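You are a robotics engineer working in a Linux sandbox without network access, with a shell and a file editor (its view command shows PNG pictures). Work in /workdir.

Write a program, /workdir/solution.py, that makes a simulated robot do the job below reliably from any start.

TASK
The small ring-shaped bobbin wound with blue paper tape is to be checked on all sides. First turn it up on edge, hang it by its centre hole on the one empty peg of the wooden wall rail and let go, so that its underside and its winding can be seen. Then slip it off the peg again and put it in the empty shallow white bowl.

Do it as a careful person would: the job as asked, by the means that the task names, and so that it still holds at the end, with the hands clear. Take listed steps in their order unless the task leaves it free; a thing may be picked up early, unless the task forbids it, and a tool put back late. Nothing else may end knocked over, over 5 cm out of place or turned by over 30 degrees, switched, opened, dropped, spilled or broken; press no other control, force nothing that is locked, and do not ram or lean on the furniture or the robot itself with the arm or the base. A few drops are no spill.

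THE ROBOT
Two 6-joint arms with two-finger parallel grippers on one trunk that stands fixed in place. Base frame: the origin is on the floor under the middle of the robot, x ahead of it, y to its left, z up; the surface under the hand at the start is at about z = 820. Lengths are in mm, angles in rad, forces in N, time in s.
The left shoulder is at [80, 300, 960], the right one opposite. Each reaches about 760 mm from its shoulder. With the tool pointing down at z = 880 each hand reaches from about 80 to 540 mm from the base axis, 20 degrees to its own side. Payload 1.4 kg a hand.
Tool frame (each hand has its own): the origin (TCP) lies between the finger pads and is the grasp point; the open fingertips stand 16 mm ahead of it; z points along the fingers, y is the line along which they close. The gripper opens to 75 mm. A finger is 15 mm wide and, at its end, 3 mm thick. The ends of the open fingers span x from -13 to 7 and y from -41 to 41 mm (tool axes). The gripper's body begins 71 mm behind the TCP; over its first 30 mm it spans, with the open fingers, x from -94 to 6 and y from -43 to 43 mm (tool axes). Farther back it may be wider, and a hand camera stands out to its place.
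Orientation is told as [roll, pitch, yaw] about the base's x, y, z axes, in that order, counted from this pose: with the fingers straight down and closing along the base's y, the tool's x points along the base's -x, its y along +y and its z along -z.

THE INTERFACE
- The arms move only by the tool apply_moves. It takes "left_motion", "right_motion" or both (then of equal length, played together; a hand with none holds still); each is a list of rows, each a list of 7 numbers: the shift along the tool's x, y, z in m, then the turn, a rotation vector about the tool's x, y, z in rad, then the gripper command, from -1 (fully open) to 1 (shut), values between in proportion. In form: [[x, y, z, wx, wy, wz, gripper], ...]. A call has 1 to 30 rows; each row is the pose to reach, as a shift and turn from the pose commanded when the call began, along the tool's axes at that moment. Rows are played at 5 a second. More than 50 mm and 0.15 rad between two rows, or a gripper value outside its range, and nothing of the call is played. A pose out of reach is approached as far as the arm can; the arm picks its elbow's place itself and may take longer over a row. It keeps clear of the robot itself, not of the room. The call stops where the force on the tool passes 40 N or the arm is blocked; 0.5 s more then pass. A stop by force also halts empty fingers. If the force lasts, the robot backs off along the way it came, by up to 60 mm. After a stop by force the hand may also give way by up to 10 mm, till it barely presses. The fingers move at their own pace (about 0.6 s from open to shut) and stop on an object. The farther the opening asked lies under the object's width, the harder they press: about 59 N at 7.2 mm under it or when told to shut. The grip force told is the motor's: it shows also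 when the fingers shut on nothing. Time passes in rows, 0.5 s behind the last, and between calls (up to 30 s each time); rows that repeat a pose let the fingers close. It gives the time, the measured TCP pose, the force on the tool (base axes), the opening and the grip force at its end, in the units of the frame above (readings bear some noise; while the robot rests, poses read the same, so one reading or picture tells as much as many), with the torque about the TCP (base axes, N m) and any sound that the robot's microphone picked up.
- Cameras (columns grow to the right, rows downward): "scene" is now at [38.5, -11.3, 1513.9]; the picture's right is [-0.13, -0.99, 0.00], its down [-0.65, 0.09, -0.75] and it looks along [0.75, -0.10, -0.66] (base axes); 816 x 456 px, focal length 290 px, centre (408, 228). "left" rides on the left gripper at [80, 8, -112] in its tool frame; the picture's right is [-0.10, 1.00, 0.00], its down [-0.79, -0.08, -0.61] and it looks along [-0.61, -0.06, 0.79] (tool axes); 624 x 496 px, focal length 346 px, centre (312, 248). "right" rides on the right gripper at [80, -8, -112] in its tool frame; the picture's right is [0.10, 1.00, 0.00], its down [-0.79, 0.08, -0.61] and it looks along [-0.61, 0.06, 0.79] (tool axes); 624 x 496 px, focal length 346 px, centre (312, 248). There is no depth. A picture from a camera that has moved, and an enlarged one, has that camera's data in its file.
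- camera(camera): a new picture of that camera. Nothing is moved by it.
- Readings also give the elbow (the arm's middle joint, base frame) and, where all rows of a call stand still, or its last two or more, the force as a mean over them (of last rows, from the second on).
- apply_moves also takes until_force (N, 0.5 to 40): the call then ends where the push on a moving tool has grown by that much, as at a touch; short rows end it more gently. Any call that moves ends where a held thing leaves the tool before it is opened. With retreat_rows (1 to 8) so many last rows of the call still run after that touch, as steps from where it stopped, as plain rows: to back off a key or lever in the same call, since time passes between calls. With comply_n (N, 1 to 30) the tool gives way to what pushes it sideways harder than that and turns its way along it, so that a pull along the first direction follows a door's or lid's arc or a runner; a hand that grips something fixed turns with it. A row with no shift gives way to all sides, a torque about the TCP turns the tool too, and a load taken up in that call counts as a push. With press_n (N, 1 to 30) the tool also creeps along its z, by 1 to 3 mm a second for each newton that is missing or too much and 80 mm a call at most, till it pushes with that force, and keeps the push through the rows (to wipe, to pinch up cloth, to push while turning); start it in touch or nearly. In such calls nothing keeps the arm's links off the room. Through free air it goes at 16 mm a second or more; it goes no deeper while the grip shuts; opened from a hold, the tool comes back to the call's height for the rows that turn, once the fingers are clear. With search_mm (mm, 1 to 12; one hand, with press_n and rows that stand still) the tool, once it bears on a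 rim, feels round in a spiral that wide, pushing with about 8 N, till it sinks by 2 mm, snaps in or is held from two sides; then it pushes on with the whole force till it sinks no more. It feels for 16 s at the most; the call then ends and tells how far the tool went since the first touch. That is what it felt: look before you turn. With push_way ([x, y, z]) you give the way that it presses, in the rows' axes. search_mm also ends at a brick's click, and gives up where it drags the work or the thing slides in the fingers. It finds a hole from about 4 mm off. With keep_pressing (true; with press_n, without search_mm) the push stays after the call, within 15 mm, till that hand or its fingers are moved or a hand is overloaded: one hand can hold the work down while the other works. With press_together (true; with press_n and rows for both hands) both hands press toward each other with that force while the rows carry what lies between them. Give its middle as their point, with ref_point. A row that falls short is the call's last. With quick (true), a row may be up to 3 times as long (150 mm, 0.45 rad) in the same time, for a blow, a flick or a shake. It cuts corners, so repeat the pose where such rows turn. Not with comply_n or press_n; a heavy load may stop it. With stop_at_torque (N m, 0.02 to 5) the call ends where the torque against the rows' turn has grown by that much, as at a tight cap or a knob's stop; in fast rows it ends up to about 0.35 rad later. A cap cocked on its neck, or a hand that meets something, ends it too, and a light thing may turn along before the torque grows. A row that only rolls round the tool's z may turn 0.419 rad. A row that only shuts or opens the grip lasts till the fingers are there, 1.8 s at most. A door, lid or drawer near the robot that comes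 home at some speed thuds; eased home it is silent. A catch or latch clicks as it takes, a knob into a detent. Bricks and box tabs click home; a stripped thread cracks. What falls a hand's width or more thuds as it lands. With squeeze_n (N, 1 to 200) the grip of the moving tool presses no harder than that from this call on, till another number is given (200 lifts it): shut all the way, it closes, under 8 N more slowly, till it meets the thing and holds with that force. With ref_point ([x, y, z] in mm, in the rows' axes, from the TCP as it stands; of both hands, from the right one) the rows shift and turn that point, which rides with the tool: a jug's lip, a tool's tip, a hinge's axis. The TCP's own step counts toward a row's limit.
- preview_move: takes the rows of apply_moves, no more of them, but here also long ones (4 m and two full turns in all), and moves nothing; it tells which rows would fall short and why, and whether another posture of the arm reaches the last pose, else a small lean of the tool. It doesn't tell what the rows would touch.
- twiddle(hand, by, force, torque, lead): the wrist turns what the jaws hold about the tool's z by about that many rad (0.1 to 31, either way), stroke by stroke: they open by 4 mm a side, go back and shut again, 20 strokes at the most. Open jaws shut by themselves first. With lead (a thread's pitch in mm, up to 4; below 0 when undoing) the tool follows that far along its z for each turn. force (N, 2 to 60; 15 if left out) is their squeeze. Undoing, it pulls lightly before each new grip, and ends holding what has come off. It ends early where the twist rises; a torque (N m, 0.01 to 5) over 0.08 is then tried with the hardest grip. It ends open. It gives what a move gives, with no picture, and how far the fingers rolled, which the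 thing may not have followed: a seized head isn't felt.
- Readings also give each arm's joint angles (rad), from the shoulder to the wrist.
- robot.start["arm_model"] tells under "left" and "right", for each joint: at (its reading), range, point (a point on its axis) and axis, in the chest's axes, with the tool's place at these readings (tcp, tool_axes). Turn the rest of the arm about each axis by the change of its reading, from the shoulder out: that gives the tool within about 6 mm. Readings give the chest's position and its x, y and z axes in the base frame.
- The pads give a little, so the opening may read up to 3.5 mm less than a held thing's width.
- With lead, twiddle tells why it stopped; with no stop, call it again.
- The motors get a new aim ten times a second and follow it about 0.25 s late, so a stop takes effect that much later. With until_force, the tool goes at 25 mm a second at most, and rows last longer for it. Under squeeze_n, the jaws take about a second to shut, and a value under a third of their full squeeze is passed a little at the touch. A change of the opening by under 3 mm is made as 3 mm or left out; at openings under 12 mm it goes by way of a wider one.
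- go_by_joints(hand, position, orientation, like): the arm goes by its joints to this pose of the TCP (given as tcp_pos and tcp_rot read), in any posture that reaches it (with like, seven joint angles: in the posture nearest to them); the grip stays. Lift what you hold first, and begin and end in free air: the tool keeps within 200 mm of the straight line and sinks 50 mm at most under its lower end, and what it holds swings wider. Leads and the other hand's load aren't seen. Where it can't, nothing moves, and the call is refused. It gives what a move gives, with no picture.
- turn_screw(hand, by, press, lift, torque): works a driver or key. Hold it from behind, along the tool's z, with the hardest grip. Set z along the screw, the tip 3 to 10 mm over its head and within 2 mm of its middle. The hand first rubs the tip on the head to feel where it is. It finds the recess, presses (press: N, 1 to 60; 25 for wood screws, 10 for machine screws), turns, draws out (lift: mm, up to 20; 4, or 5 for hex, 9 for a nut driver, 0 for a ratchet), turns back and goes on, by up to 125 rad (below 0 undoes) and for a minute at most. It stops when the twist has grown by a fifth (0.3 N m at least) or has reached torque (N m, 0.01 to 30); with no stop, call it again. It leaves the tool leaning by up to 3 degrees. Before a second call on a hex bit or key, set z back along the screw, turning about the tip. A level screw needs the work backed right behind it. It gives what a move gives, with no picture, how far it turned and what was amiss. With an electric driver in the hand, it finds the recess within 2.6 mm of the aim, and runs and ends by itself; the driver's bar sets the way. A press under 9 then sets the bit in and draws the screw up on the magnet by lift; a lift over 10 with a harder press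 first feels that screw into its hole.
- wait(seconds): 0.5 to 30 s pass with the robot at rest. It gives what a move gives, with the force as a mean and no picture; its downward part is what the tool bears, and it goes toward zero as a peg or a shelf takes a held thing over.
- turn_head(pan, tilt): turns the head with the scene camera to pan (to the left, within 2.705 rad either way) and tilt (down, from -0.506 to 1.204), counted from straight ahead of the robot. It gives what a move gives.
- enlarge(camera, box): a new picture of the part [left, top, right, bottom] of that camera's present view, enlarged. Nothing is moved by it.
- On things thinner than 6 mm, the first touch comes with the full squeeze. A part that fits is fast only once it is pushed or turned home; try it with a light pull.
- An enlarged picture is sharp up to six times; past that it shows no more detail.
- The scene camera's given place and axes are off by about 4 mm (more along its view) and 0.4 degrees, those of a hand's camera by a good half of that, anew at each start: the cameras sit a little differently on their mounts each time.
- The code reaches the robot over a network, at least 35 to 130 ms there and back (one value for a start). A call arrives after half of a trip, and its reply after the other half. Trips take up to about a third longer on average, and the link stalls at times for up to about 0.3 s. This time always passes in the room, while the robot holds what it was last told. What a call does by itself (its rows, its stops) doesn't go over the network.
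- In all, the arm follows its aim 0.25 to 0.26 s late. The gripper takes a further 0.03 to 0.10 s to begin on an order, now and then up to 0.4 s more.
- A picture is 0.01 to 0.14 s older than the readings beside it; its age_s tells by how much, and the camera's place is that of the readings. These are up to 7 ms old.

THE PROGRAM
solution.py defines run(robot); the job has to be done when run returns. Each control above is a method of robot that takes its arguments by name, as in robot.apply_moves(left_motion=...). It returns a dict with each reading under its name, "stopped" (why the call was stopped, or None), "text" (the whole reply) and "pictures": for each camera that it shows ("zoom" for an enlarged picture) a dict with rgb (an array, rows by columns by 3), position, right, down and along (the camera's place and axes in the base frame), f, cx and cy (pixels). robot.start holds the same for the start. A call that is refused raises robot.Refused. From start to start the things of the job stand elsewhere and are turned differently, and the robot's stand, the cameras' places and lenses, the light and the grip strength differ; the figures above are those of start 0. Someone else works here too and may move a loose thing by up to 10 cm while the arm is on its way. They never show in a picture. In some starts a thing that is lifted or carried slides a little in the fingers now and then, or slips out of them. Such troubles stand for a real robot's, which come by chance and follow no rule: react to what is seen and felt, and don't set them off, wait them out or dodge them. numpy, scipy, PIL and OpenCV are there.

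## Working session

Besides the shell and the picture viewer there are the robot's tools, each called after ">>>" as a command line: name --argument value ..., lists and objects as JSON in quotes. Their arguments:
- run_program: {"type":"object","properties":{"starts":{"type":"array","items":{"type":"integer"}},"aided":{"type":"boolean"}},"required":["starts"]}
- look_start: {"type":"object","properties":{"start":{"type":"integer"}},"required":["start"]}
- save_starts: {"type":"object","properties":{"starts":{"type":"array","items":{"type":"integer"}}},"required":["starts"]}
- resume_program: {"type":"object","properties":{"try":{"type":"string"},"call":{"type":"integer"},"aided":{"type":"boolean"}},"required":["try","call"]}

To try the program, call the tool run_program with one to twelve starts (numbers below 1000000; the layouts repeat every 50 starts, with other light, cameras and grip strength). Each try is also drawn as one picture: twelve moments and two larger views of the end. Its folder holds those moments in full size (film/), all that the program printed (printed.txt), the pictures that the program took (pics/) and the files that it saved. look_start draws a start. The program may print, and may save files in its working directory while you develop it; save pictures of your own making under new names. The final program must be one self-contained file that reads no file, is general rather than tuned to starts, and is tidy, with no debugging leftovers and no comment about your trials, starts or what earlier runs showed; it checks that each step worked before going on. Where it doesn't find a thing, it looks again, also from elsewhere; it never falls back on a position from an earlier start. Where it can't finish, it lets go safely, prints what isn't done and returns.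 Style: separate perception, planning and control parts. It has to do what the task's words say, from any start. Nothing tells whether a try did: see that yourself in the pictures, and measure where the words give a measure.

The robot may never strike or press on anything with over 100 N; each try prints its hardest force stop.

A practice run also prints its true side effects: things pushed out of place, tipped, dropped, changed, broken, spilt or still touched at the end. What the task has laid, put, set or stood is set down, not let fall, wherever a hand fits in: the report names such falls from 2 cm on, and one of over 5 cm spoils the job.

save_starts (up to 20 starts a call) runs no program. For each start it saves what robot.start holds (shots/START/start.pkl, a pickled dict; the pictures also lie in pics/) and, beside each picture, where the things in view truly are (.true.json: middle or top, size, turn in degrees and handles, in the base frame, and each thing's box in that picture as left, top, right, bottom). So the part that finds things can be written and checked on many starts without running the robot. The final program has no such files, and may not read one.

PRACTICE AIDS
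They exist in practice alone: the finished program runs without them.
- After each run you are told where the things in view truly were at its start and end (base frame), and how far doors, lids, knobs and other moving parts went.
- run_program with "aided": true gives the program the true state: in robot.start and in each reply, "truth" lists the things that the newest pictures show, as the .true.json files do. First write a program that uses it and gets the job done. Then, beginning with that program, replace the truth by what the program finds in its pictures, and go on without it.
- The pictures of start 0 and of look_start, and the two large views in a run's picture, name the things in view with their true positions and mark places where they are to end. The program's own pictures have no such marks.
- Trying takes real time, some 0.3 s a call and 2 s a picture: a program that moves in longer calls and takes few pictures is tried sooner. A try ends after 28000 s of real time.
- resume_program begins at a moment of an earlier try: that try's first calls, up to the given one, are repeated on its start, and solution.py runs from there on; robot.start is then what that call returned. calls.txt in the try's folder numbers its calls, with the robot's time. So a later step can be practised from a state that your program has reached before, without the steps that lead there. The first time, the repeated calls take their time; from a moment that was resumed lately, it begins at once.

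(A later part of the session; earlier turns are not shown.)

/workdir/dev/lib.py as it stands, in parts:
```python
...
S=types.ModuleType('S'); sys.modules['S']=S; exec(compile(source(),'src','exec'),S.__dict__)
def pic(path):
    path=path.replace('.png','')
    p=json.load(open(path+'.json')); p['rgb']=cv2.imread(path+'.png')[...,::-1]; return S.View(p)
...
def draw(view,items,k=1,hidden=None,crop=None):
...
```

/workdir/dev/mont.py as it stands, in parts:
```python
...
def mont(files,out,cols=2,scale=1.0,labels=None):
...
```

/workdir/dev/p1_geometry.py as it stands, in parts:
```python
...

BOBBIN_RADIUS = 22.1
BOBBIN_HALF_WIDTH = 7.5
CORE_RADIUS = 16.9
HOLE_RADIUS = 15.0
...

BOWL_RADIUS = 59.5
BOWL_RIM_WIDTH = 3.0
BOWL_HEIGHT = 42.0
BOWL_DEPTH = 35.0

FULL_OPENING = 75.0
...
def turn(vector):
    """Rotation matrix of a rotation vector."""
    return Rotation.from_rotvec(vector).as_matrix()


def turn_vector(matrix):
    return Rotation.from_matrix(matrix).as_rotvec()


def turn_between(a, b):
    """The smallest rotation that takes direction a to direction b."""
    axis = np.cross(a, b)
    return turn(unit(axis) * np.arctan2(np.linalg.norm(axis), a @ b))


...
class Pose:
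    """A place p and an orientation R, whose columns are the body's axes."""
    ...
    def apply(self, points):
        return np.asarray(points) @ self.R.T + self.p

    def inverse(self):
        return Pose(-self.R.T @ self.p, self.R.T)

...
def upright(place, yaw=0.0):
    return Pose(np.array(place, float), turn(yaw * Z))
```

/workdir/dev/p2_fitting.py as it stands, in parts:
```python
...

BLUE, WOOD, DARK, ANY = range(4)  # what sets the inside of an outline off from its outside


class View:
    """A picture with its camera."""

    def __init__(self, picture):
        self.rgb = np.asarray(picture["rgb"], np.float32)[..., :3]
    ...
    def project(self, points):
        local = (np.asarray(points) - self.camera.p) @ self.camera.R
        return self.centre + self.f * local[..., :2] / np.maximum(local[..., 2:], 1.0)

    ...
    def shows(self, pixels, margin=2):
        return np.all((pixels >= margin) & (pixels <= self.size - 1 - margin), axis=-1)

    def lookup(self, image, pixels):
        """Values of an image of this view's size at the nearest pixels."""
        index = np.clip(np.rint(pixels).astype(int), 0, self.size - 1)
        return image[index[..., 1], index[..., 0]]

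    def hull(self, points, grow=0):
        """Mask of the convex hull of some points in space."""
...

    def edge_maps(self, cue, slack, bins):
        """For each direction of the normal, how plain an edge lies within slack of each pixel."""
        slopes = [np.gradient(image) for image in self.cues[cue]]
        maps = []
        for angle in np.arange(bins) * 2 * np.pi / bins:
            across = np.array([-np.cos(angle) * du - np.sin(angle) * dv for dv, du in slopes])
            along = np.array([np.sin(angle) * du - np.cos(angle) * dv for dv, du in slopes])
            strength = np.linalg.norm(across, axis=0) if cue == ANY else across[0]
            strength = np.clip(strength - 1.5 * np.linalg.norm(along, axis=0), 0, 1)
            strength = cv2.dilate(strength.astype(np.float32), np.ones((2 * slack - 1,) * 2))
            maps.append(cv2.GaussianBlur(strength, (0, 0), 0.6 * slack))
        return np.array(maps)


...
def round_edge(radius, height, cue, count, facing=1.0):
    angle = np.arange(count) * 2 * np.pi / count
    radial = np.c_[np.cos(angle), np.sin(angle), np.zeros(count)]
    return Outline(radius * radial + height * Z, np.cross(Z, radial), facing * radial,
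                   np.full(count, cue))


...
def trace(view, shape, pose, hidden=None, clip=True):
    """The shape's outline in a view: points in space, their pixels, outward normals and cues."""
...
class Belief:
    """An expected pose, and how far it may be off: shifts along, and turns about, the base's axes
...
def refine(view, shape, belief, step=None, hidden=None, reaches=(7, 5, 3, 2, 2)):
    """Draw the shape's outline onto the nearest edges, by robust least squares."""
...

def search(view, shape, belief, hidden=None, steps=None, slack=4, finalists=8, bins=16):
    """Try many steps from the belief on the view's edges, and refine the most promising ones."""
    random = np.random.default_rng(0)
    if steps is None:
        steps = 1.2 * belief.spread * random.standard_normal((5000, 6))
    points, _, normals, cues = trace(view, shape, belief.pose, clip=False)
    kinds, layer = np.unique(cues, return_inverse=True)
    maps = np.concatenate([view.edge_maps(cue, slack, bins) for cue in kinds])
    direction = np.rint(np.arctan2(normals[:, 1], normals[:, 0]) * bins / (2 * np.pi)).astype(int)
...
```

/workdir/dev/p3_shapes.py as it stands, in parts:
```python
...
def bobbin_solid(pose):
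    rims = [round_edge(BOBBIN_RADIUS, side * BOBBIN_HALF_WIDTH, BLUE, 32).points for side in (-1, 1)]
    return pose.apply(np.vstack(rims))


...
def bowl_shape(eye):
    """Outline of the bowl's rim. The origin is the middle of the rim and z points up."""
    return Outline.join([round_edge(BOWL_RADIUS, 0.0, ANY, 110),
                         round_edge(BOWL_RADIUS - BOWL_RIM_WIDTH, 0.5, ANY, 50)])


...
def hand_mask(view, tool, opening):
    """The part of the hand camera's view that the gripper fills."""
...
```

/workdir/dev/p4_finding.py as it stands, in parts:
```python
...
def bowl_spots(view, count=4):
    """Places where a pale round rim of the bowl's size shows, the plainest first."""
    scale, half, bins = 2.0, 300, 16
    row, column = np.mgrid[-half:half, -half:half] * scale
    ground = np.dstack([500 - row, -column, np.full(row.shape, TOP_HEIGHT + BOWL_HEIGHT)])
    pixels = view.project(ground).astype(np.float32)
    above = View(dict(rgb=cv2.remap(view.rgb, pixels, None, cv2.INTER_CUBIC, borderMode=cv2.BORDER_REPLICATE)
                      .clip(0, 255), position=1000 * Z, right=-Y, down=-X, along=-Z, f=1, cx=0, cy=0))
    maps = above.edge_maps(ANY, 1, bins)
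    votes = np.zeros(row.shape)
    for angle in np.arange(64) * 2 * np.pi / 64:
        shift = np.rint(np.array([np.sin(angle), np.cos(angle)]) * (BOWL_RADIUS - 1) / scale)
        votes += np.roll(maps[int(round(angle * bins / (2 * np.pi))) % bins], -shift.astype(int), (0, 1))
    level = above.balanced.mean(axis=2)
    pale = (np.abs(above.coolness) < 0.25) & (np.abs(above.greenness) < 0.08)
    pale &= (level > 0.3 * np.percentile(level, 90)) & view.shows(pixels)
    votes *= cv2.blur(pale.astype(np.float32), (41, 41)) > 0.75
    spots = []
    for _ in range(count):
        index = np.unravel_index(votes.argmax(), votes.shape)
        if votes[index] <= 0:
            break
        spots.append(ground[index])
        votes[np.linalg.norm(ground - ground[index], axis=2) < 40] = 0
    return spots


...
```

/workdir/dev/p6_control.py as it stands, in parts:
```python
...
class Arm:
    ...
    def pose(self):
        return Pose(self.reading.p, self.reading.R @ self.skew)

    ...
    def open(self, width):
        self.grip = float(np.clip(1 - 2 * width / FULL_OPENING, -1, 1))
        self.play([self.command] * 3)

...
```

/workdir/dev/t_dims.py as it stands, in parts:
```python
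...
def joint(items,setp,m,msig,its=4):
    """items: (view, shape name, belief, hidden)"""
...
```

View /workdir/view/a.png

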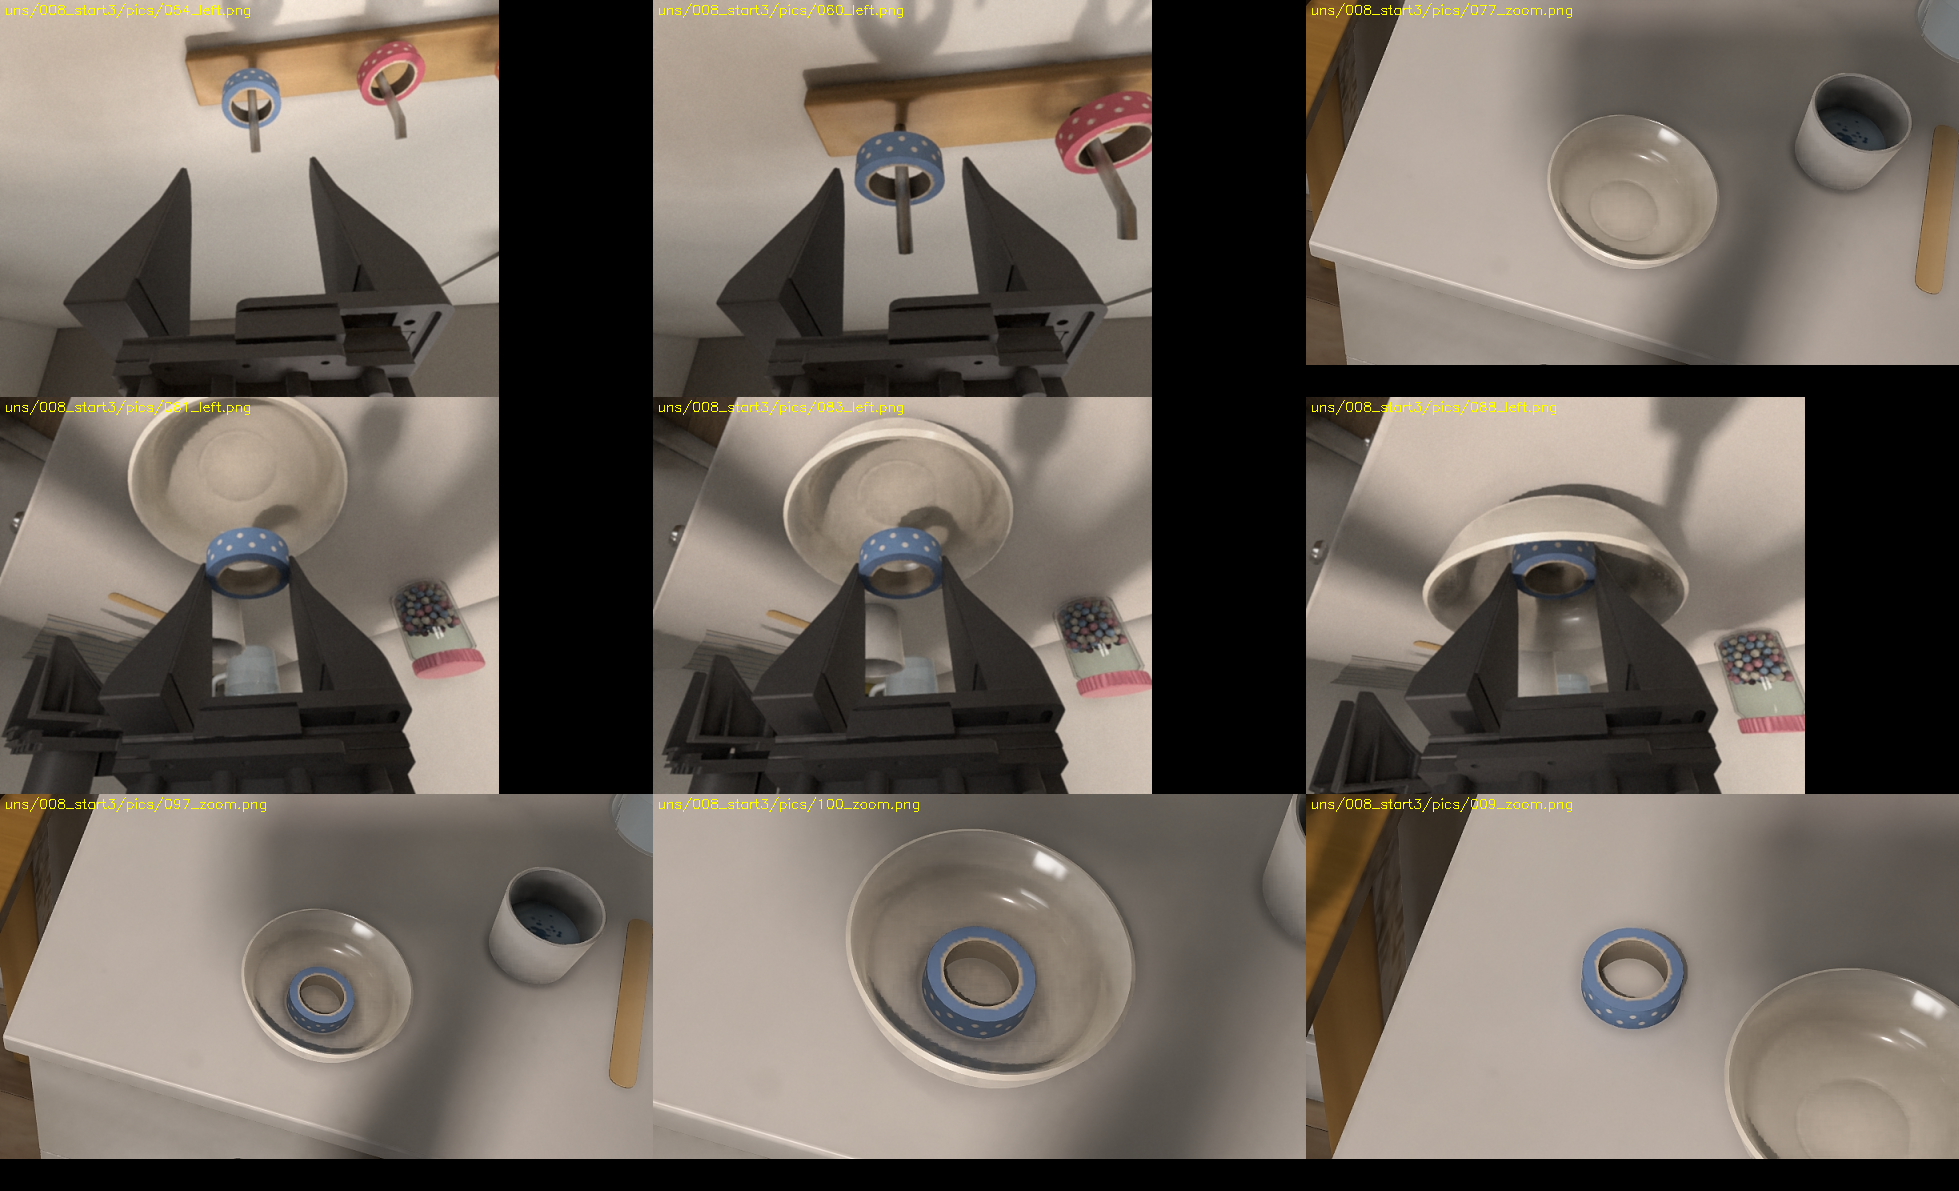

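```bash
cd /workdir/dev; cat > t_bowl.py <<'EOF'
from t_dims import *
P='../runs/008_start3/pics/'
ims=[]
for n,box in (('083_left',(150,10,470,250)),('088_left',(135,100,490,310)),('100_zoom',(220,30,620,380))):
    im=cv2.imread(P+n+'.png')[box[1]:box[3],box[0]:box[2]]
    k=900/im.shape[1]; ims.append(cv2.resize(im,None,fx=k,fy=k,interpolation=cv2.INTER_CUBIC))
v=pic(P+'100_zoom'); 
im=draw(v,[(S.bowl_shape,S.upright([422,-24,863]))],2,crop=20); ims.append(im)
mont(ims,'../view/a.png',2)
EOF
python3 t_bowl.py; grep -A8 '"bead dish"' ../shots/3/pics/000_scene.true.json | head -40 | tr -d ' \n' | cut -c1-600
```

```text
{"time_s":0.0,"things":[{"name":"papertaperoll","centre":[469.0,87.0,827.0],"size":[46.0,44.0,15.0],"yaw":112.0,"tilt":0,"foot_top_z":[820.0,835.0],"box":[444,265,465,287]},{"name":"fourthtapepeg","top":[750.0,345.0,1119.0],"size":[10.0,60.0],"yaw":-90.0},{"name":"beaddish","top":[422.0,-24.0,827.0],"size":[54.0,54.0],"yaw":-171.0},{"name":"stirringstick","centre":[498.0,-245.0,821.0],"size":[150.0,18.0,2.0],"yaw":-6.0,"tilt":0,"foot_top_z":[820.0,822.0],"box":[605,285,622,347]},{"name":"yellowcardleaf","centre":[365.0,353.0,764.0],"moves":"turns","axis":[1.0,-0.09,0.0],"pivot":[368.0,387.0,75
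```

View /workdir/view/a.png

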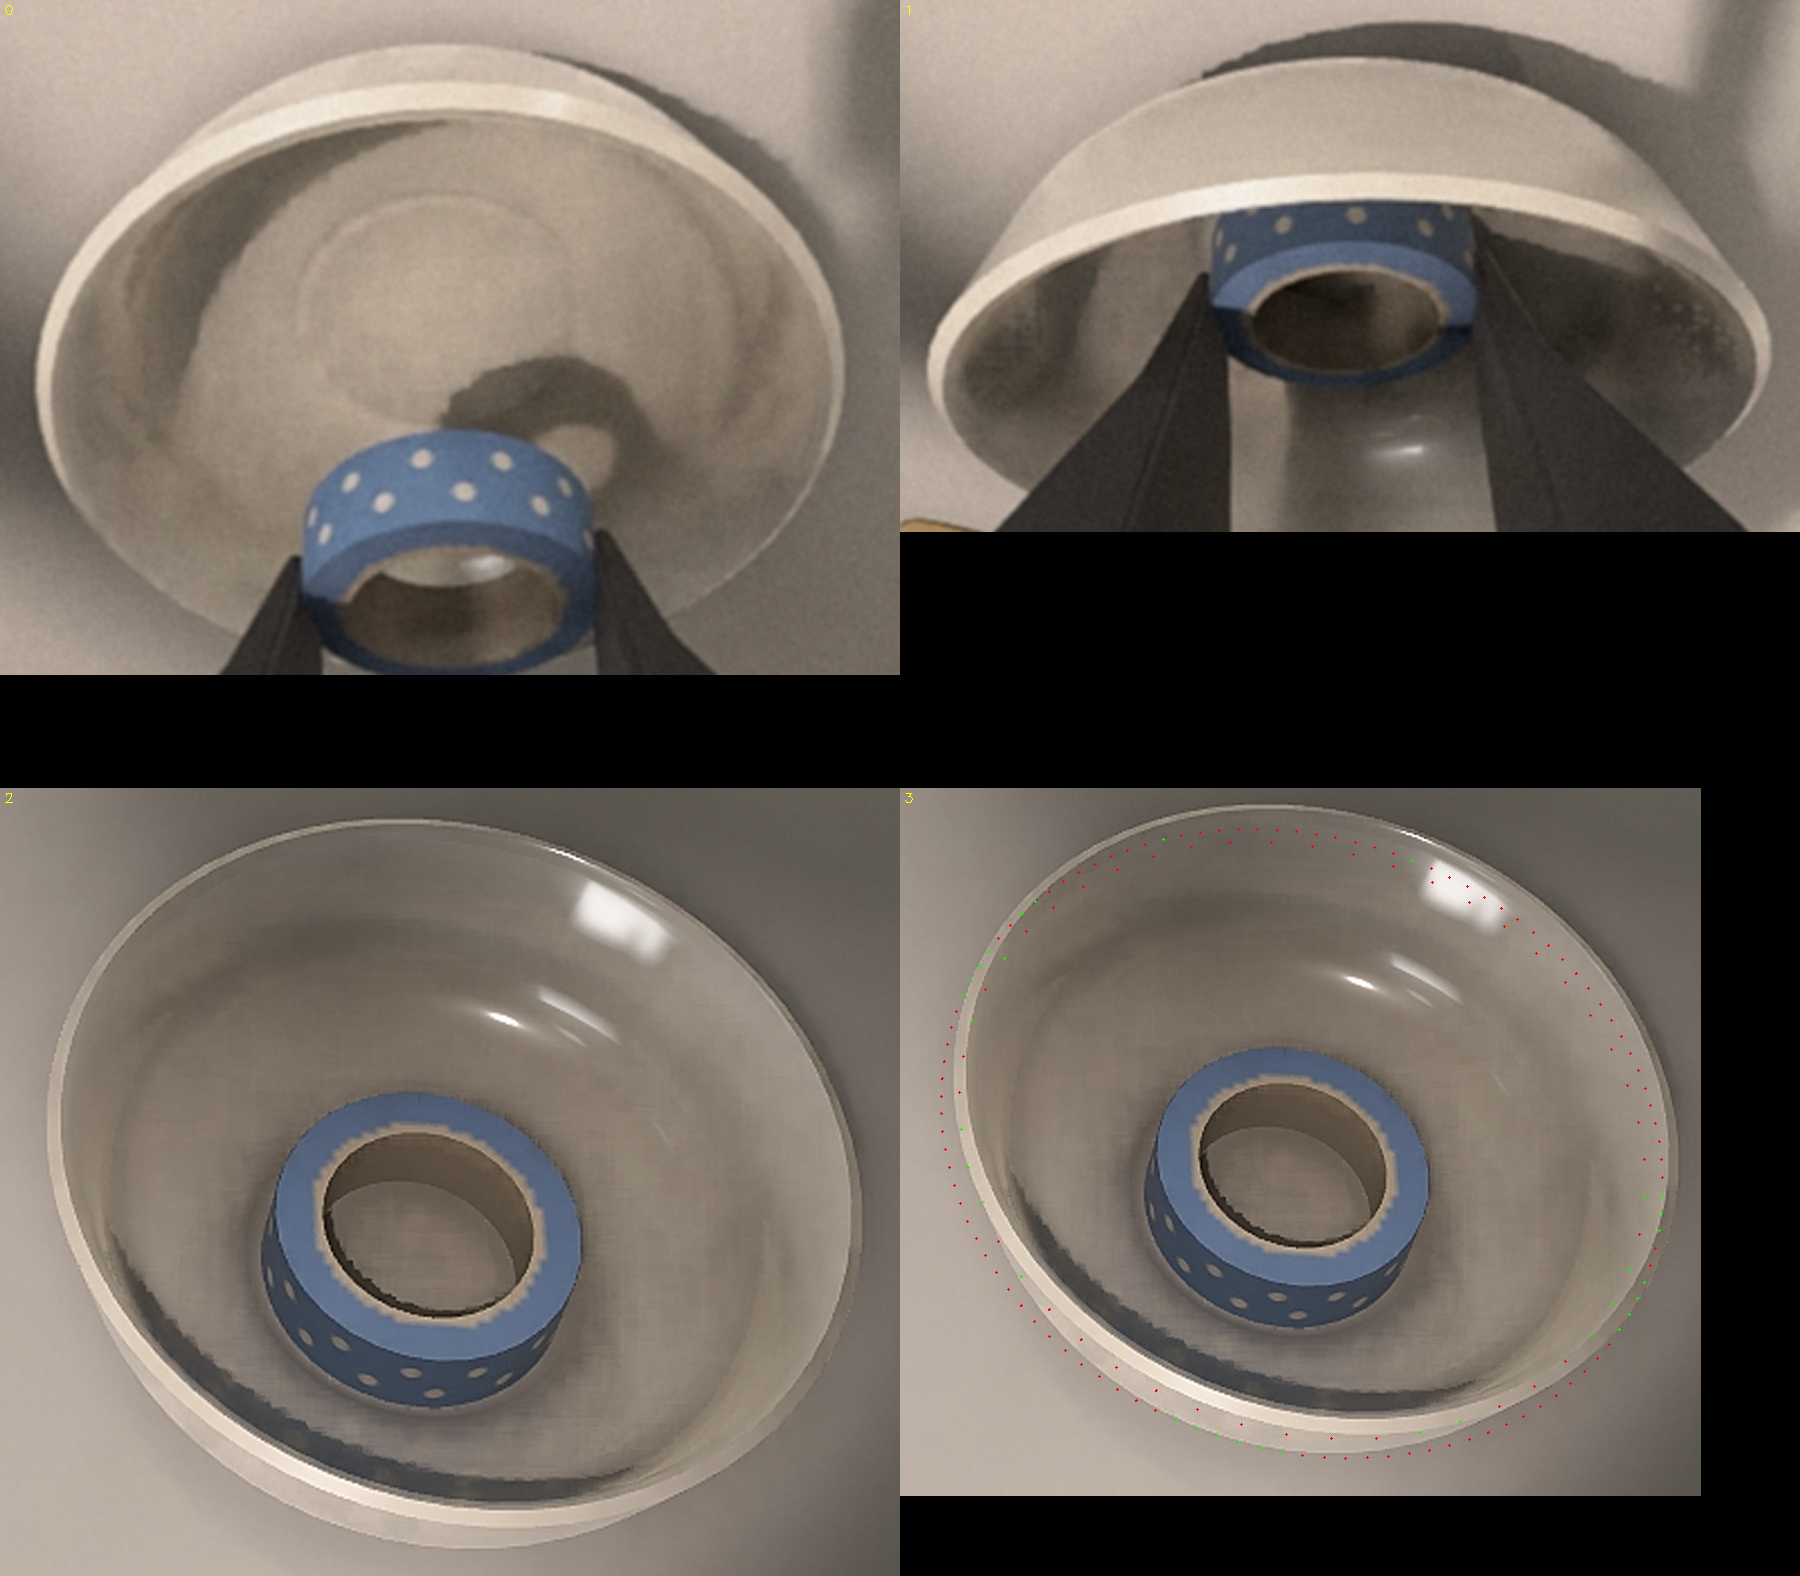

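```bash
cd /workdir/dev; grep -o '{"name": "bead dish", "centre[^}]*}' ../runs/008_start3/log.jsonl | head -1
python3 - <<'EOF'
def sub(f,a,b):
    s=open(f).read(); assert s.count(a)==1,(f,a,s.count(a)); open(f,'w').write(s.replace(a,b))
sub('p1_geometry.py','BOWL_RIM_WIDTH = 3.0\n','BOWL_RIM_WIDTH = 2.5\nBOWL_RIM_FALL = 1.5\n')
sub('p1_geometry.py','BOBBIN_RADIUS = 22.1','BOBBIN_RADIUS = 22.5')
sub('p1_geometry.py','CORE_RADIUS = 16.9','CORE_RADIUS = 17.2')
sub('p3_shapes.py','''[round_edge(BOWL_RADIUS, 0.0, ANY, 110),
                         round_edge(BOWL_RADIUS - BOWL_RIM_WIDTH, 0.5, ANY, 50)]''','''[round_edge(BOWL_RADIUS, -BOWL_RIM_FALL, ANY, 90),
                         round_edge(BOWL_RADIUS - BOWL_RIM_WIDTH, 0.0, ANY, 90)]''')
EOF
cat > t_bowl.py <<'EOF'
from t_dims import *
P='../runs/008_start3/pics/'
def set_bowl(m): S.BOWL_RIM_WIDTH,S.BOWL_RIM_FALL=m
S.BOWL_RADIUS=60
items=[]
for n in ('006_zoom','077_zoom','097_zoom','100_zoom'):
    v=pic(P+n); items.append((v,S.bowl_shape,S.Belief(S.upright([422,-24,863]),4,.007,v.camera.p),None))
for n in ('014_left','016_left','081_left','083_left','088_left'):
    v=pic(P+n); h=cv2.dilate(((v.coolness>.2)|(v.rgb.mean(axis=2)<65)).astype(np.uint8),np.ones((7,7))).astype(bool)
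    items.append((v,S.bowl_shape,S.Belief(S.upright([422,-24,863]),6,.05,v.camera.p),h))
F=joint(items,set_bowl,[2.5,1.5],np.full(2,2.))
mont([draw(it[0],[(it[1],f.pose)],1.5,crop=20) for it,f in zip(items,F)],'../view/a.png',3)
for it,f in zip(items,F): print(f.pose.p,f.pose.R[:,2],np.linalg.norm(f.pose.p-it[0].camera.p),np.linalg.norm(np.array([422,-24,863])-it[0].camera.p))
# bobbin against bowl
for n,i,t in (('100_zoom',3,(421,-24,834.5)),('083_left',7,(425,-26,878)),('081_left',6,(431,-28,899))):
    v=items[i][0]; b=F[i].pose
    f=S.search(v,S.bobbin_shape,S.Belief(b@S.upright(np.subtract(t,[422,-24,863])),4,.05))
    print(n,b.inverse().apply(f.pose.p),np.subtract(t,[422,-24,863]),f.support)
EOF
python3 t_bowl.py
```

```text
{"name": "bead dish", "centre": [422.0, -24.0, 842.0], "size": [120.0, 117.0, 43.0], "yaw": -171.0, "tilt": 0, "foot_top_z": [820.0, 863.0]}
[1.99 1.91] [0.92 0.93 0.93 0.93 0.92 0.91 0.65 0.76 0.83]
[1.91 2.02] [0.94 0.94 0.94 0.94 0.92 0.91 0.66 0.74 0.82]
[1.97 1.96] [0.93 0.93 0.93 0.93 0.92 0.92 0.66 0.75 0.83]
[1.98 1.94] [0.92 0.93 0.93 0.94 0.92 0.92 0.67 0.75 0.83]
[[ 3.07 -1.92  0.78  0.11 -0.21 -0.11]
 [ 3.22 -2.01  0.87  0.12 -0.19 -0.11]
 [ 3.09 -1.51  0.49  0.06 -0.22 -0.08]
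 [ 1.3  -0.11 -1.   -0.13 -0.37  0.  ]
 [-2.83  1.23  3.65  3.32 -0.19 -1.62]
 [-2.83  1.46  3.23  3.34 -0.26 -1.56]
 [ 8.91 -5.8   6.36  2.79  1.17  1.33]
 [ 3.1  -1.85  1.2   1.09 -1.27  0.54]
 [ 3.29 -3.28  4.05  3.21 -1.01  0.29]]
[427.31 -25.44 865.12] [-0.  0.  1.] 751.4284392573385 750.3184723835604
[427.3  -25.43 865.11] [-0.  0.  1.] 751.431939006239 750.3184723835604
[427.38 -25.45 865.02] [-0.  0.  1.] 751.5537391363083 750.3184723835604
[427.39 -25.47 864.74] [-0.01  0.    1.  ] 751.7914577541674 750.3184723835604
[414.91 -15.96 857.01] [-0.   -0.06  1.  ] 229.13138625153562 232.98373333775905
[415.27 -15.62 856.59] [-0.01 -0.06  1.  ] 229.14260054281712 232.88720445743684
[430.09 -21.91 863.96] [ 0.02 -0.05  1.  ] 169.89499894060097 168.26208723298305
[428.28 -23.08 864.23] [-0.02 -0.02  1.  ] 157.85756286561303 156.25751181943224
[426.81 -23.55 863.33] [-0.02 -0.06  1.  ] 135.6093151215591 133.2496153840603
100_zoom [ -6.19   0.63 -19.91] [ -1.    0.  -28.5] 0.9418931651616667
083_left [ 1.15 -3.29 14.64] [ 3 -2 15] 0.8673381361479368
081_left [ 4.11 -4.37 35.08] [ 9 -4 36] 0.8691413103869704
```

View /workdir/view/a.png

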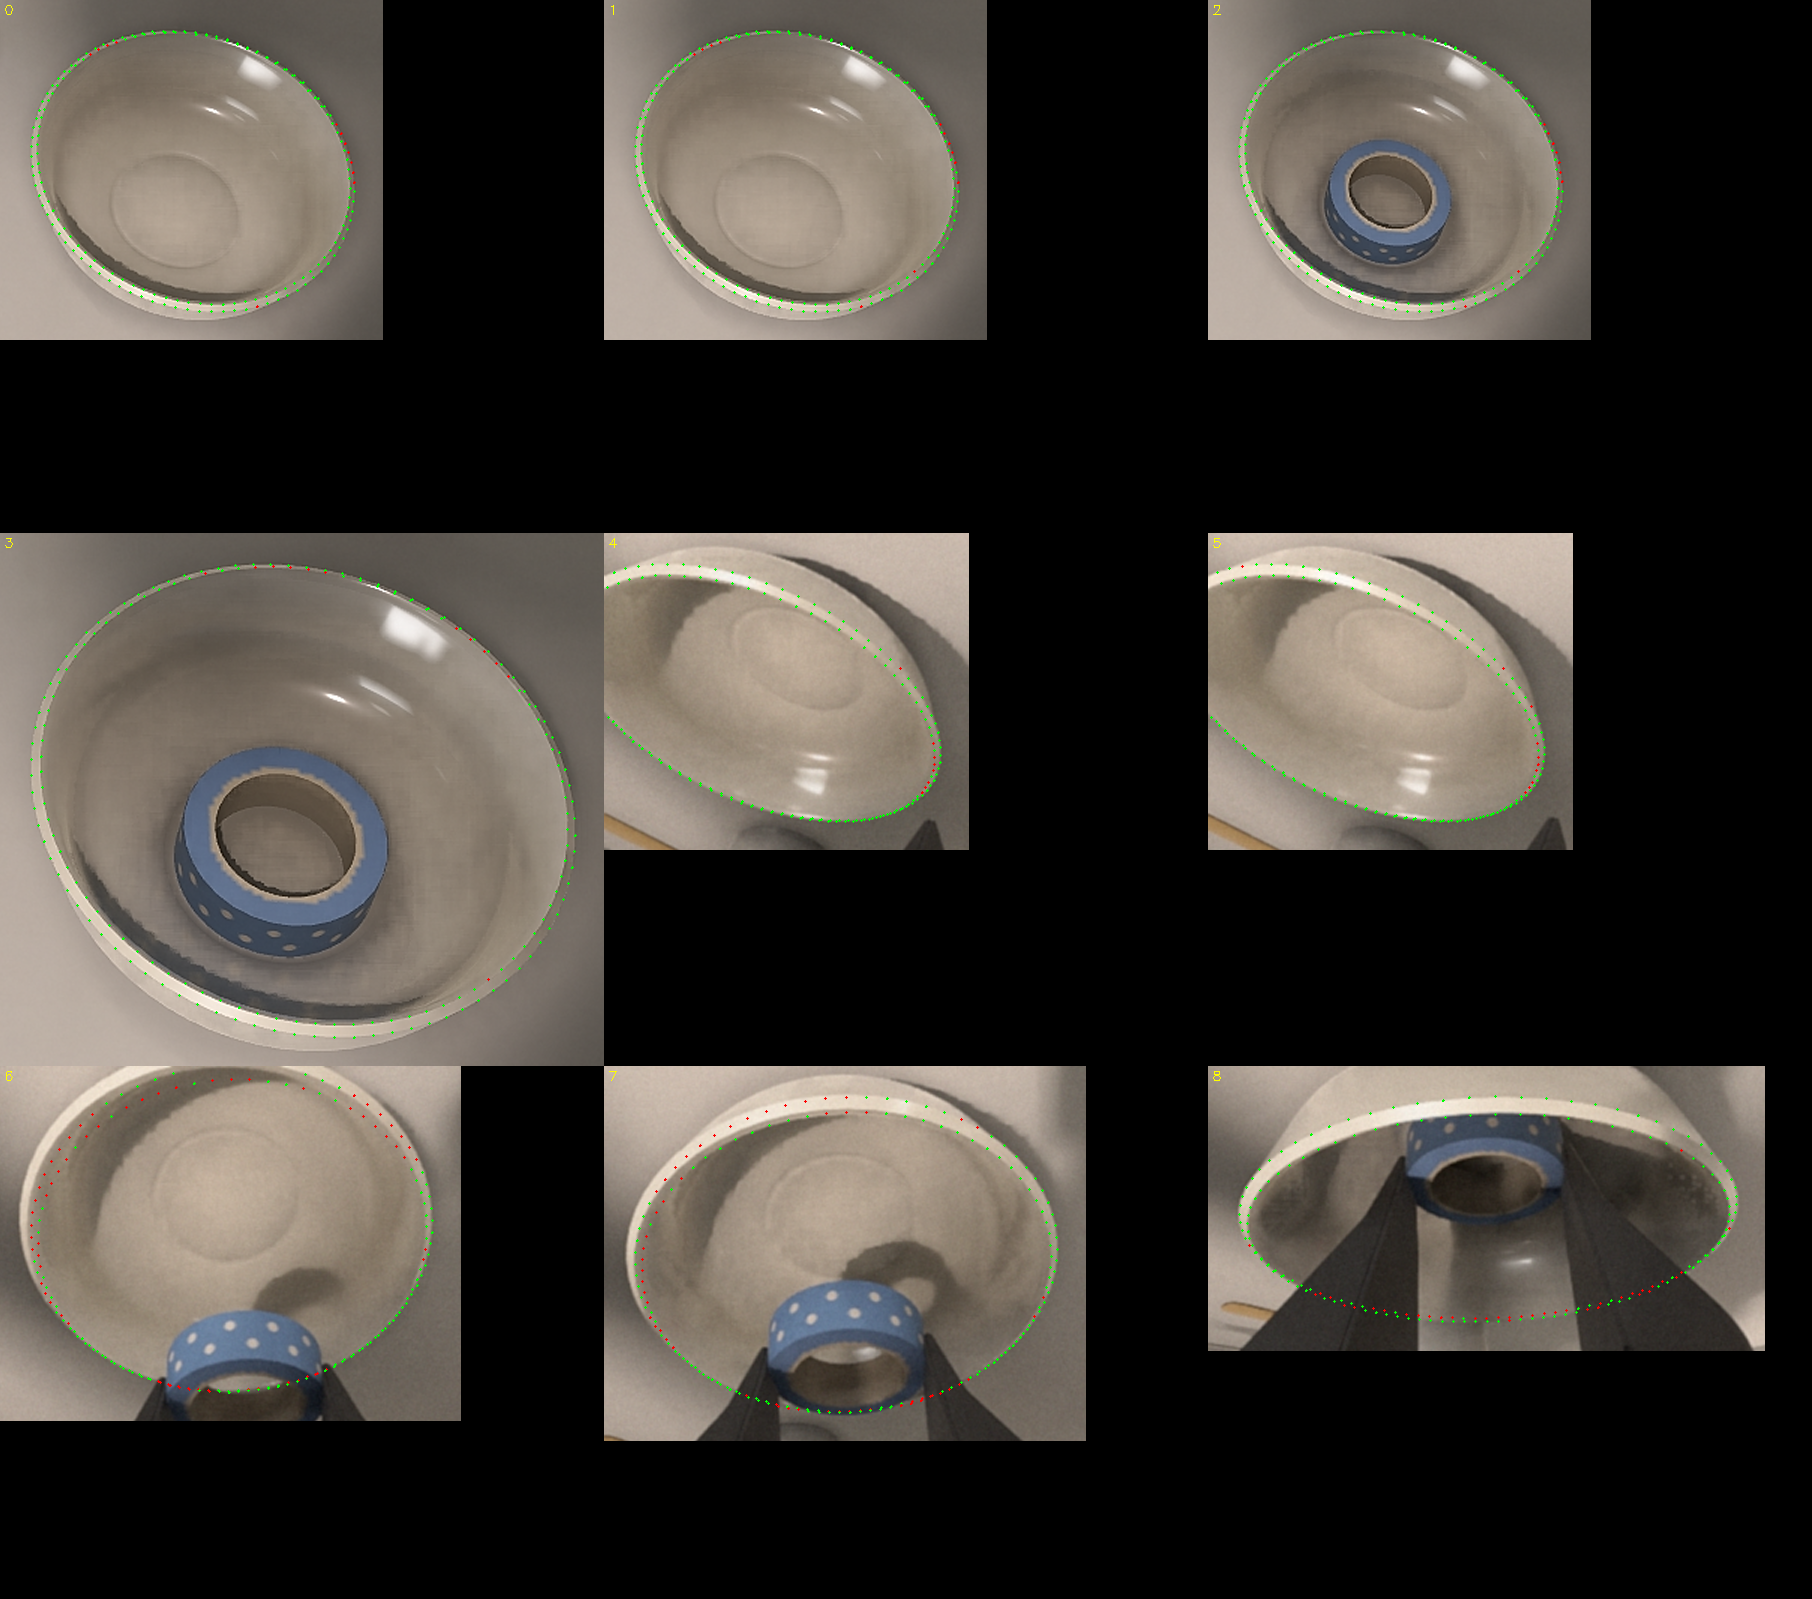

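```bash
cd /workdir/dev; python3 - <<'EOF'
def sub(f,a,b):
    s=open(f).read(); assert s.count(a)==1,(f,a,s.count(a)); open(f,'w').write(s.replace(a,b))
sub('p1_geometry.py','''BOWL_RADIUS = 59.5
BOWL_RIM_WIDTH = 2.5
BOWL_RIM_FALL = 1.5
BOWL_HEIGHT = 42.0
BOWL_DEPTH = 35.0''','''BOWL_RADIUS = 59.8
BOWL_CHAMFER = 2.0
BOWL_HEIGHT = 43.0
BOWL_DEPTH = 36.0''')
sub('p3_shapes.py','-BOWL_RIM_FALL','-BOWL_CHAMFER')
sub('p3_shapes.py','BOWL_RIM_WIDTH','BOWL_CHAMFER')
s=open('p2_fitting.py').read()
a=s.index('def search(')
s=s[:a]+'''def search(view, shape, belief, hidden=None, slack=4, finalists=8, bins=16):
    """Try many steps from the belief on the view's edges, and refine the most promising ones."""
    points, _, normals, cues = trace(view, shape, belief.pose, clip=False)
    kinds, layer = np.unique(cues, return_inverse=True)
    maps = np.concatenate([view.edge_maps(cue, slack, bins) for cue in kinds])
    direction = np.rint(np.arctan2(normals[:, 1], normals[:, 0]) * bins / (2 * np.pi)).astype(int)
    layer = layer * bins + direction % bins

    def merit(steps):
        moved = (points - belief.centre) @ turn(steps[:, 3:]).transpose(0, 2, 1)
        pixels = view.project(moved + belief.centre + steps[:, None, :3])
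        seen = view.shows(pixels)
        if hidden is not None:
            seen &= ~view.lookup(hidden, pixels)
        index = np.clip(np.rint(pixels).astype(int), 0, view.size - 1)
        return np.sum((maps[layer, index[..., 1], index[..., 0]] - 0.2) * seen, axis=1)

    random = np.random.default_rng(0)
    steps = 1.2 * belief.spread * random.standard_normal((10, 500, 6))
    merits = np.concatenate([merit(batch) for batch in steps])
    steps = steps.reshape(-1, 6)
    for keep, jitter in ((160, 0.25), (80, 0.15), (50, 0.1), (30, 0.06)):
        steps = steps[np.argsort(-merits)[:keep]]
        tries = [steps, *(steps + jitter * belief.spread * random.standard_normal((20, keep, 6)))]
        table = np.array([merit(batch) for batch in tries])
        steps, merits = np.array(tries)[table.argmax(axis=0), np.arange(keep)], table.max(axis=0)
    fits = [refine(view, shape, belief, step, hidden) for step in steps[np.argsort(-merits)[:finalists]]]
    return max(fits, key=lambda fit: (fit.support - 0.2) * fit.count)


'''
open('p2_fitting.py','w').write(s)
EOF
cat > t_bowl.py <<'EOF'
from t_dims import *
import time
P='../runs/008_start3/pics/'
rng=np.random.default_rng(1)
ims=[]
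for n,t in (('081_left',(431,-28,899)),('083_left',(425,-26,878)),('088_left',(421,-24,835))):
    v=pic(P+n); tl=v.camera@S.Pose(np.array([80,8,-112.]),S.turn(S.turn_vector(np.array([[-.1,1,0],[-.79,-.08,-.61],[-.61,-.06,.79]]).T))).inverse()
    f=S.search(v,S.bobbin_shape,S.Belief(S.upright(t),5,.05))
    h=S.hand_mask(v,tl,43)|v.hull(S.bobbin_solid(f.pose),4)
    for k in range(6):
        t0=time.time()
        b=S.search(v,S.bowl_shape,S.Belief(S.upright(np.add([422,-24,863],rng.normal(0,6,3))),12,.06,tl.p),h,finalists=12)
        print(n,b.pose.R[:,2],S.turn_between(b.pose.R[:,2],S.Z)@(f.pose.p-b.pose.p)-np.subtract(t,[422,-24,863]),round(b.support,2),b.count,round(time.time()-t0,2))
    ims.append(draw(v,[(S.bowl_shape,b.pose)],1.5,h,crop=20))
mont(ims,'../view/a.png',3)
EOF
python3 t_bowl.py
```

```text
081_left [-0.02 -0.05  1.  ] [ 0.52 -2.04 -2.9 ] 0.94 125 0.41
081_left [ 0.02 -0.09  1.  ] [-2.59  0.83 -3.18] 0.68 140 0.42
081_left [-0.02 -0.05  1.  ] [ 0.42 -1.94 -3.2 ] 0.93 125 0.43
081_left [ 0.02 -0.09  1.  ] [-2.56  0.92 -3.14] 0.69 140 0.4
081_left [-0.02 -0.05  1.  ] [ 0.53 -2.04 -2.89] 0.94 125 0.42
081_left [ 0.02 -0.08  1.  ] [-2.61 -0.05 -3.06] 0.69 139 0.43
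083_left [-0.02 -0.05  1.  ] [ 0.6  -1.91 -2.04] 0.92 130 0.42
083_left [-0.02 -0.02  1.  ] [-1.53 -1.58 -0.82] 0.75 128 0.45
083_left [-0.02 -0.05  1.  ] [ 0.6  -1.91 -2.04] 0.92 130 0.43
083_left [-0.02 -0.05  1.  ] [ 0.6  -1.91 -2.04] 0.92 130 0.42
083_left [-0.02 -0.05  1.  ] [ 0.6  -1.91 -2.04] 0.92 130 0.45
083_left [-0.02 -0.05  1.  ] [ 0.6  -1.91 -2.04] 0.92 130 0.42
088_left [-0.02 -0.06  1.  ] [ 1.79 -1.43 -1.63] 0.83 118 0.39
088_left [-0.02 -0.06  1.  ] [ 1.79 -1.43 -1.63] 0.83 118 0.4
088_left [-0.02 -0.06  1.  ] [ 1.79 -1.43 -1.62] 0.83 118 0.39
088_left [-0.02 -0.06  1.  ] [ 1.79 -1.43 -1.63] 0.83 118 0.41
088_left [-0.02 -0.06  1.  ] [ 1.79 -1.43 -1.63] 0.83 118 0.39
088_left [-0.02 -0.06  1.  ] [ 1.79 -1.43 -1.63] 0.83 118 0.39
```

View /workdir/view/a.png

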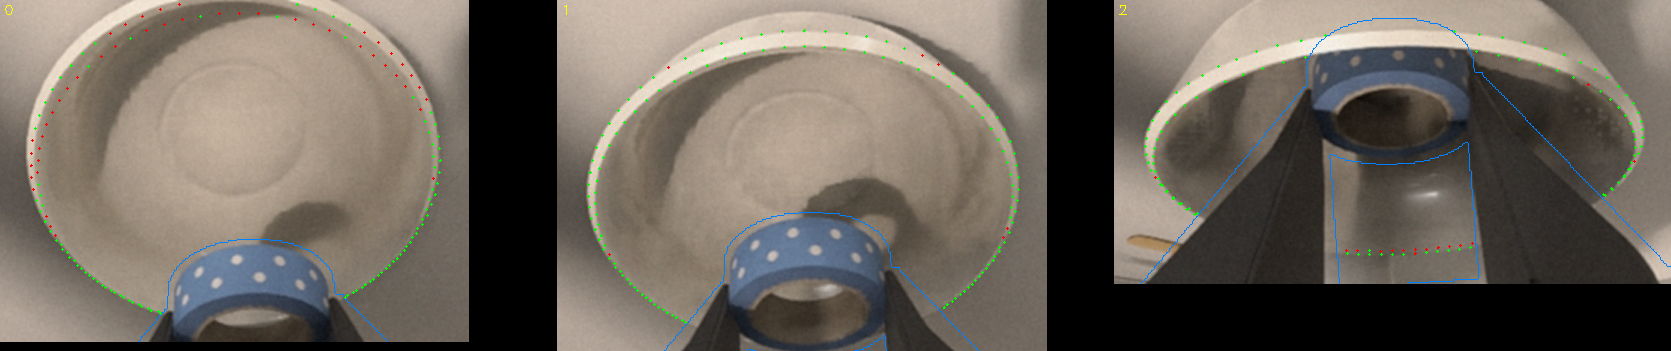

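```bash
cd /workdir/dev; python3 - <<'EOF'
s=open('p2_fitting.py').read()
a=s.index('def search(')
s=s[:a]+'''def search(view, shape, belief, hidden=None, slack=4, finalists=8):
    """Try many steps from the belief on the view's edges, and refine the most promising ones."""
    points, _, normals, cues = trace(view, shape, belief.pose, clip=False)
    kinds, layer = np.unique(cues, return_inverse=True)
    layer = layer * DIRECTIONS + direction_bin(np.arctan2(normals[:, 1], normals[:, 0]))
    coarse, fine = (np.concatenate([view.edge_maps(cue, within) for cue in kinds])
                    for within in (slack, slack // 2))

    def merit(steps, maps):
        moved = (points - belief.centre) @ turn(steps[:, 3:]).transpose(0, 2, 1)
        pixels = view.project(moved + belief.centre + steps[:, None, :3])
        seen = view.shows(pixels)
        if hidden is not None:
            seen &= ~view.lookup(hidden, pixels)
        index = np.clip(np.rint(pixels).astype(int), 0, view.size - 1)
        return np.sum((maps[layer, index[..., 1], index[..., 0]] - 0.3) * seen, axis=1)

    random = np.random.default_rng(0)
    steps = 1.2 * belief.spread * random.standard_normal((10, 500, 6))
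    merits = np.concatenate([merit(batch, coarse) for batch in steps])
    steps = steps.reshape(-1, 6)
    for keep, jitter, maps in ((160, 0.25, coarse), (100, 0.15, coarse), (70, 0.12, fine),
                               (40, 0.08, fine), (25, 0.05, fine)):
        steps = steps[np.argsort(-merits)[:keep]]
        tries = [steps, *(steps + jitter * belief.spread * random.standard_normal((24, keep, 6)))]
        table = np.array([merit(batch, maps) for batch in tries])
        steps, merits = np.array(tries)[table.argmax(axis=0), np.arange(keep)], table.max(axis=0)
    best = steps[np.argsort(-merits)[:finalists]]
    fits = [refine(view, shape, belief, step, hidden) for step in best]
    return max(fits, key=lambda fit: (fit.support - 0.3) * fit.count)


'''
s=s.replace('''    def edge_maps(self, cue, slack, bins):
        """For each direction of the normal, how plain an edge lies within slack of each pixel."""
        slopes = [np.gradient(image) for image in self.cues[cue]]
        maps = []
        for angle in np.arange(bins) * 2 * np.pi / bins:
''','''    def edge_maps(self, cue, slack):
        """For each direction of the normal, how plain an edge lies within slack of each pixel."""
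        slopes = [np.gradient(image) for image in self.cues[cue]]
        maps = []
        for angle in np.arange(DIRECTIONS, dtype=np.float32) * 2 * np.pi / DIRECTIONS:
''')
s=s.replace('''BLUE, WOOD, DARK, ANY = range(4)  # what sets the inside of an outline off from its outside
''','''BLUE, WOOD, DARK, ANY = range(4)  # what sets the inside of an outline off from its outside
DIRECTIONS = 16                   # edges are sorted into so many directions


def direction_bin(angle):
    return np.rint(angle * DIRECTIONS / (2 * np.pi)).astype(int) % DIRECTIONS
''')
open('p2_fitting.py','w').write(s)
s=open('p4_finding.py').read()
s=s.replace('scale, half, bins = 2.0, 300, 16','scale, half = 2.0, 300').replace('above.edge_maps(ANY, 1, bins)','above.edge_maps(ANY, 1)').replace('maps[int(round(angle * bins / (2 * np.pi))) % bins]','maps[direction_bin(angle)]')
open('p4_finding.py','w').write(s)
EOF
python3 t_bowl.py
```

```text
081_left [-0.02 -0.05  1.  ] [ 0.53 -2.04 -2.87] 0.94 125 0.42
081_left [-0.02 -0.05  1.  ] [ 0.53 -2.04 -2.87] 0.94 125 0.45
081_left [-0.02 -0.05  1.  ] [ 0.52 -2.04 -2.9 ] 0.94 125 0.43
081_left [-0.02 -0.05  1.  ] [ 0.52 -2.04 -2.9 ] 0.94 125 0.44
081_left [-0.02 -0.05  1.  ] [ 0.52 -2.04 -2.92] 0.94 125 0.44
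081_left [-0.02 -0.05  1.  ] [ 0.52 -2.04 -2.9 ] 0.94 125 0.46
083_left [-0.02 -0.05  1.  ] [ 0.6  -1.91 -2.04] 0.92 130 0.45
083_left [-0.02 -0.05  1.  ] [ 0.6  -1.91 -2.04] 0.92 130 0.46
083_left [-0.02 -0.05  1.  ] [ 0.6  -1.91 -2.04] 0.92 130 0.46
083_left [-0.02 -0.05  1.  ] [ 0.6  -1.91 -2.04] 0.92 130 0.45
083_left [-0.02 -0.05  1.  ] [ 0.63 -1.93 -2.12] 0.92 130 0.45
083_left [-0.02 -0.05  1.  ] [ 0.6  -1.91 -2.04] 0.92 130 0.44
088_left [-0.02 -0.06  1.  ] [ 1.79 -1.42 -1.62] 0.83 118 0.44
088_left [-0.02 -0.06  1.  ] [ 1.79 -1.42 -1.62] 0.83 118 0.45
088_left [-0.02 -0.06  1.  ] [ 1.79 -1.42 -1.62] 0.83 118 0.45
088_left [-0.02 -0.06  1.  ] [ 1.79 -1.43 -1.62] 0.83 118 0.46
088_left [-0.02 -0.06  1.  ] [ 1.79 -1.43 -1.62] 0.83 118 0.43
088_left [-0.02 -0.06  1.  ] [ 1.79 -1.43 -1.62] 0.83 118 0.43
```

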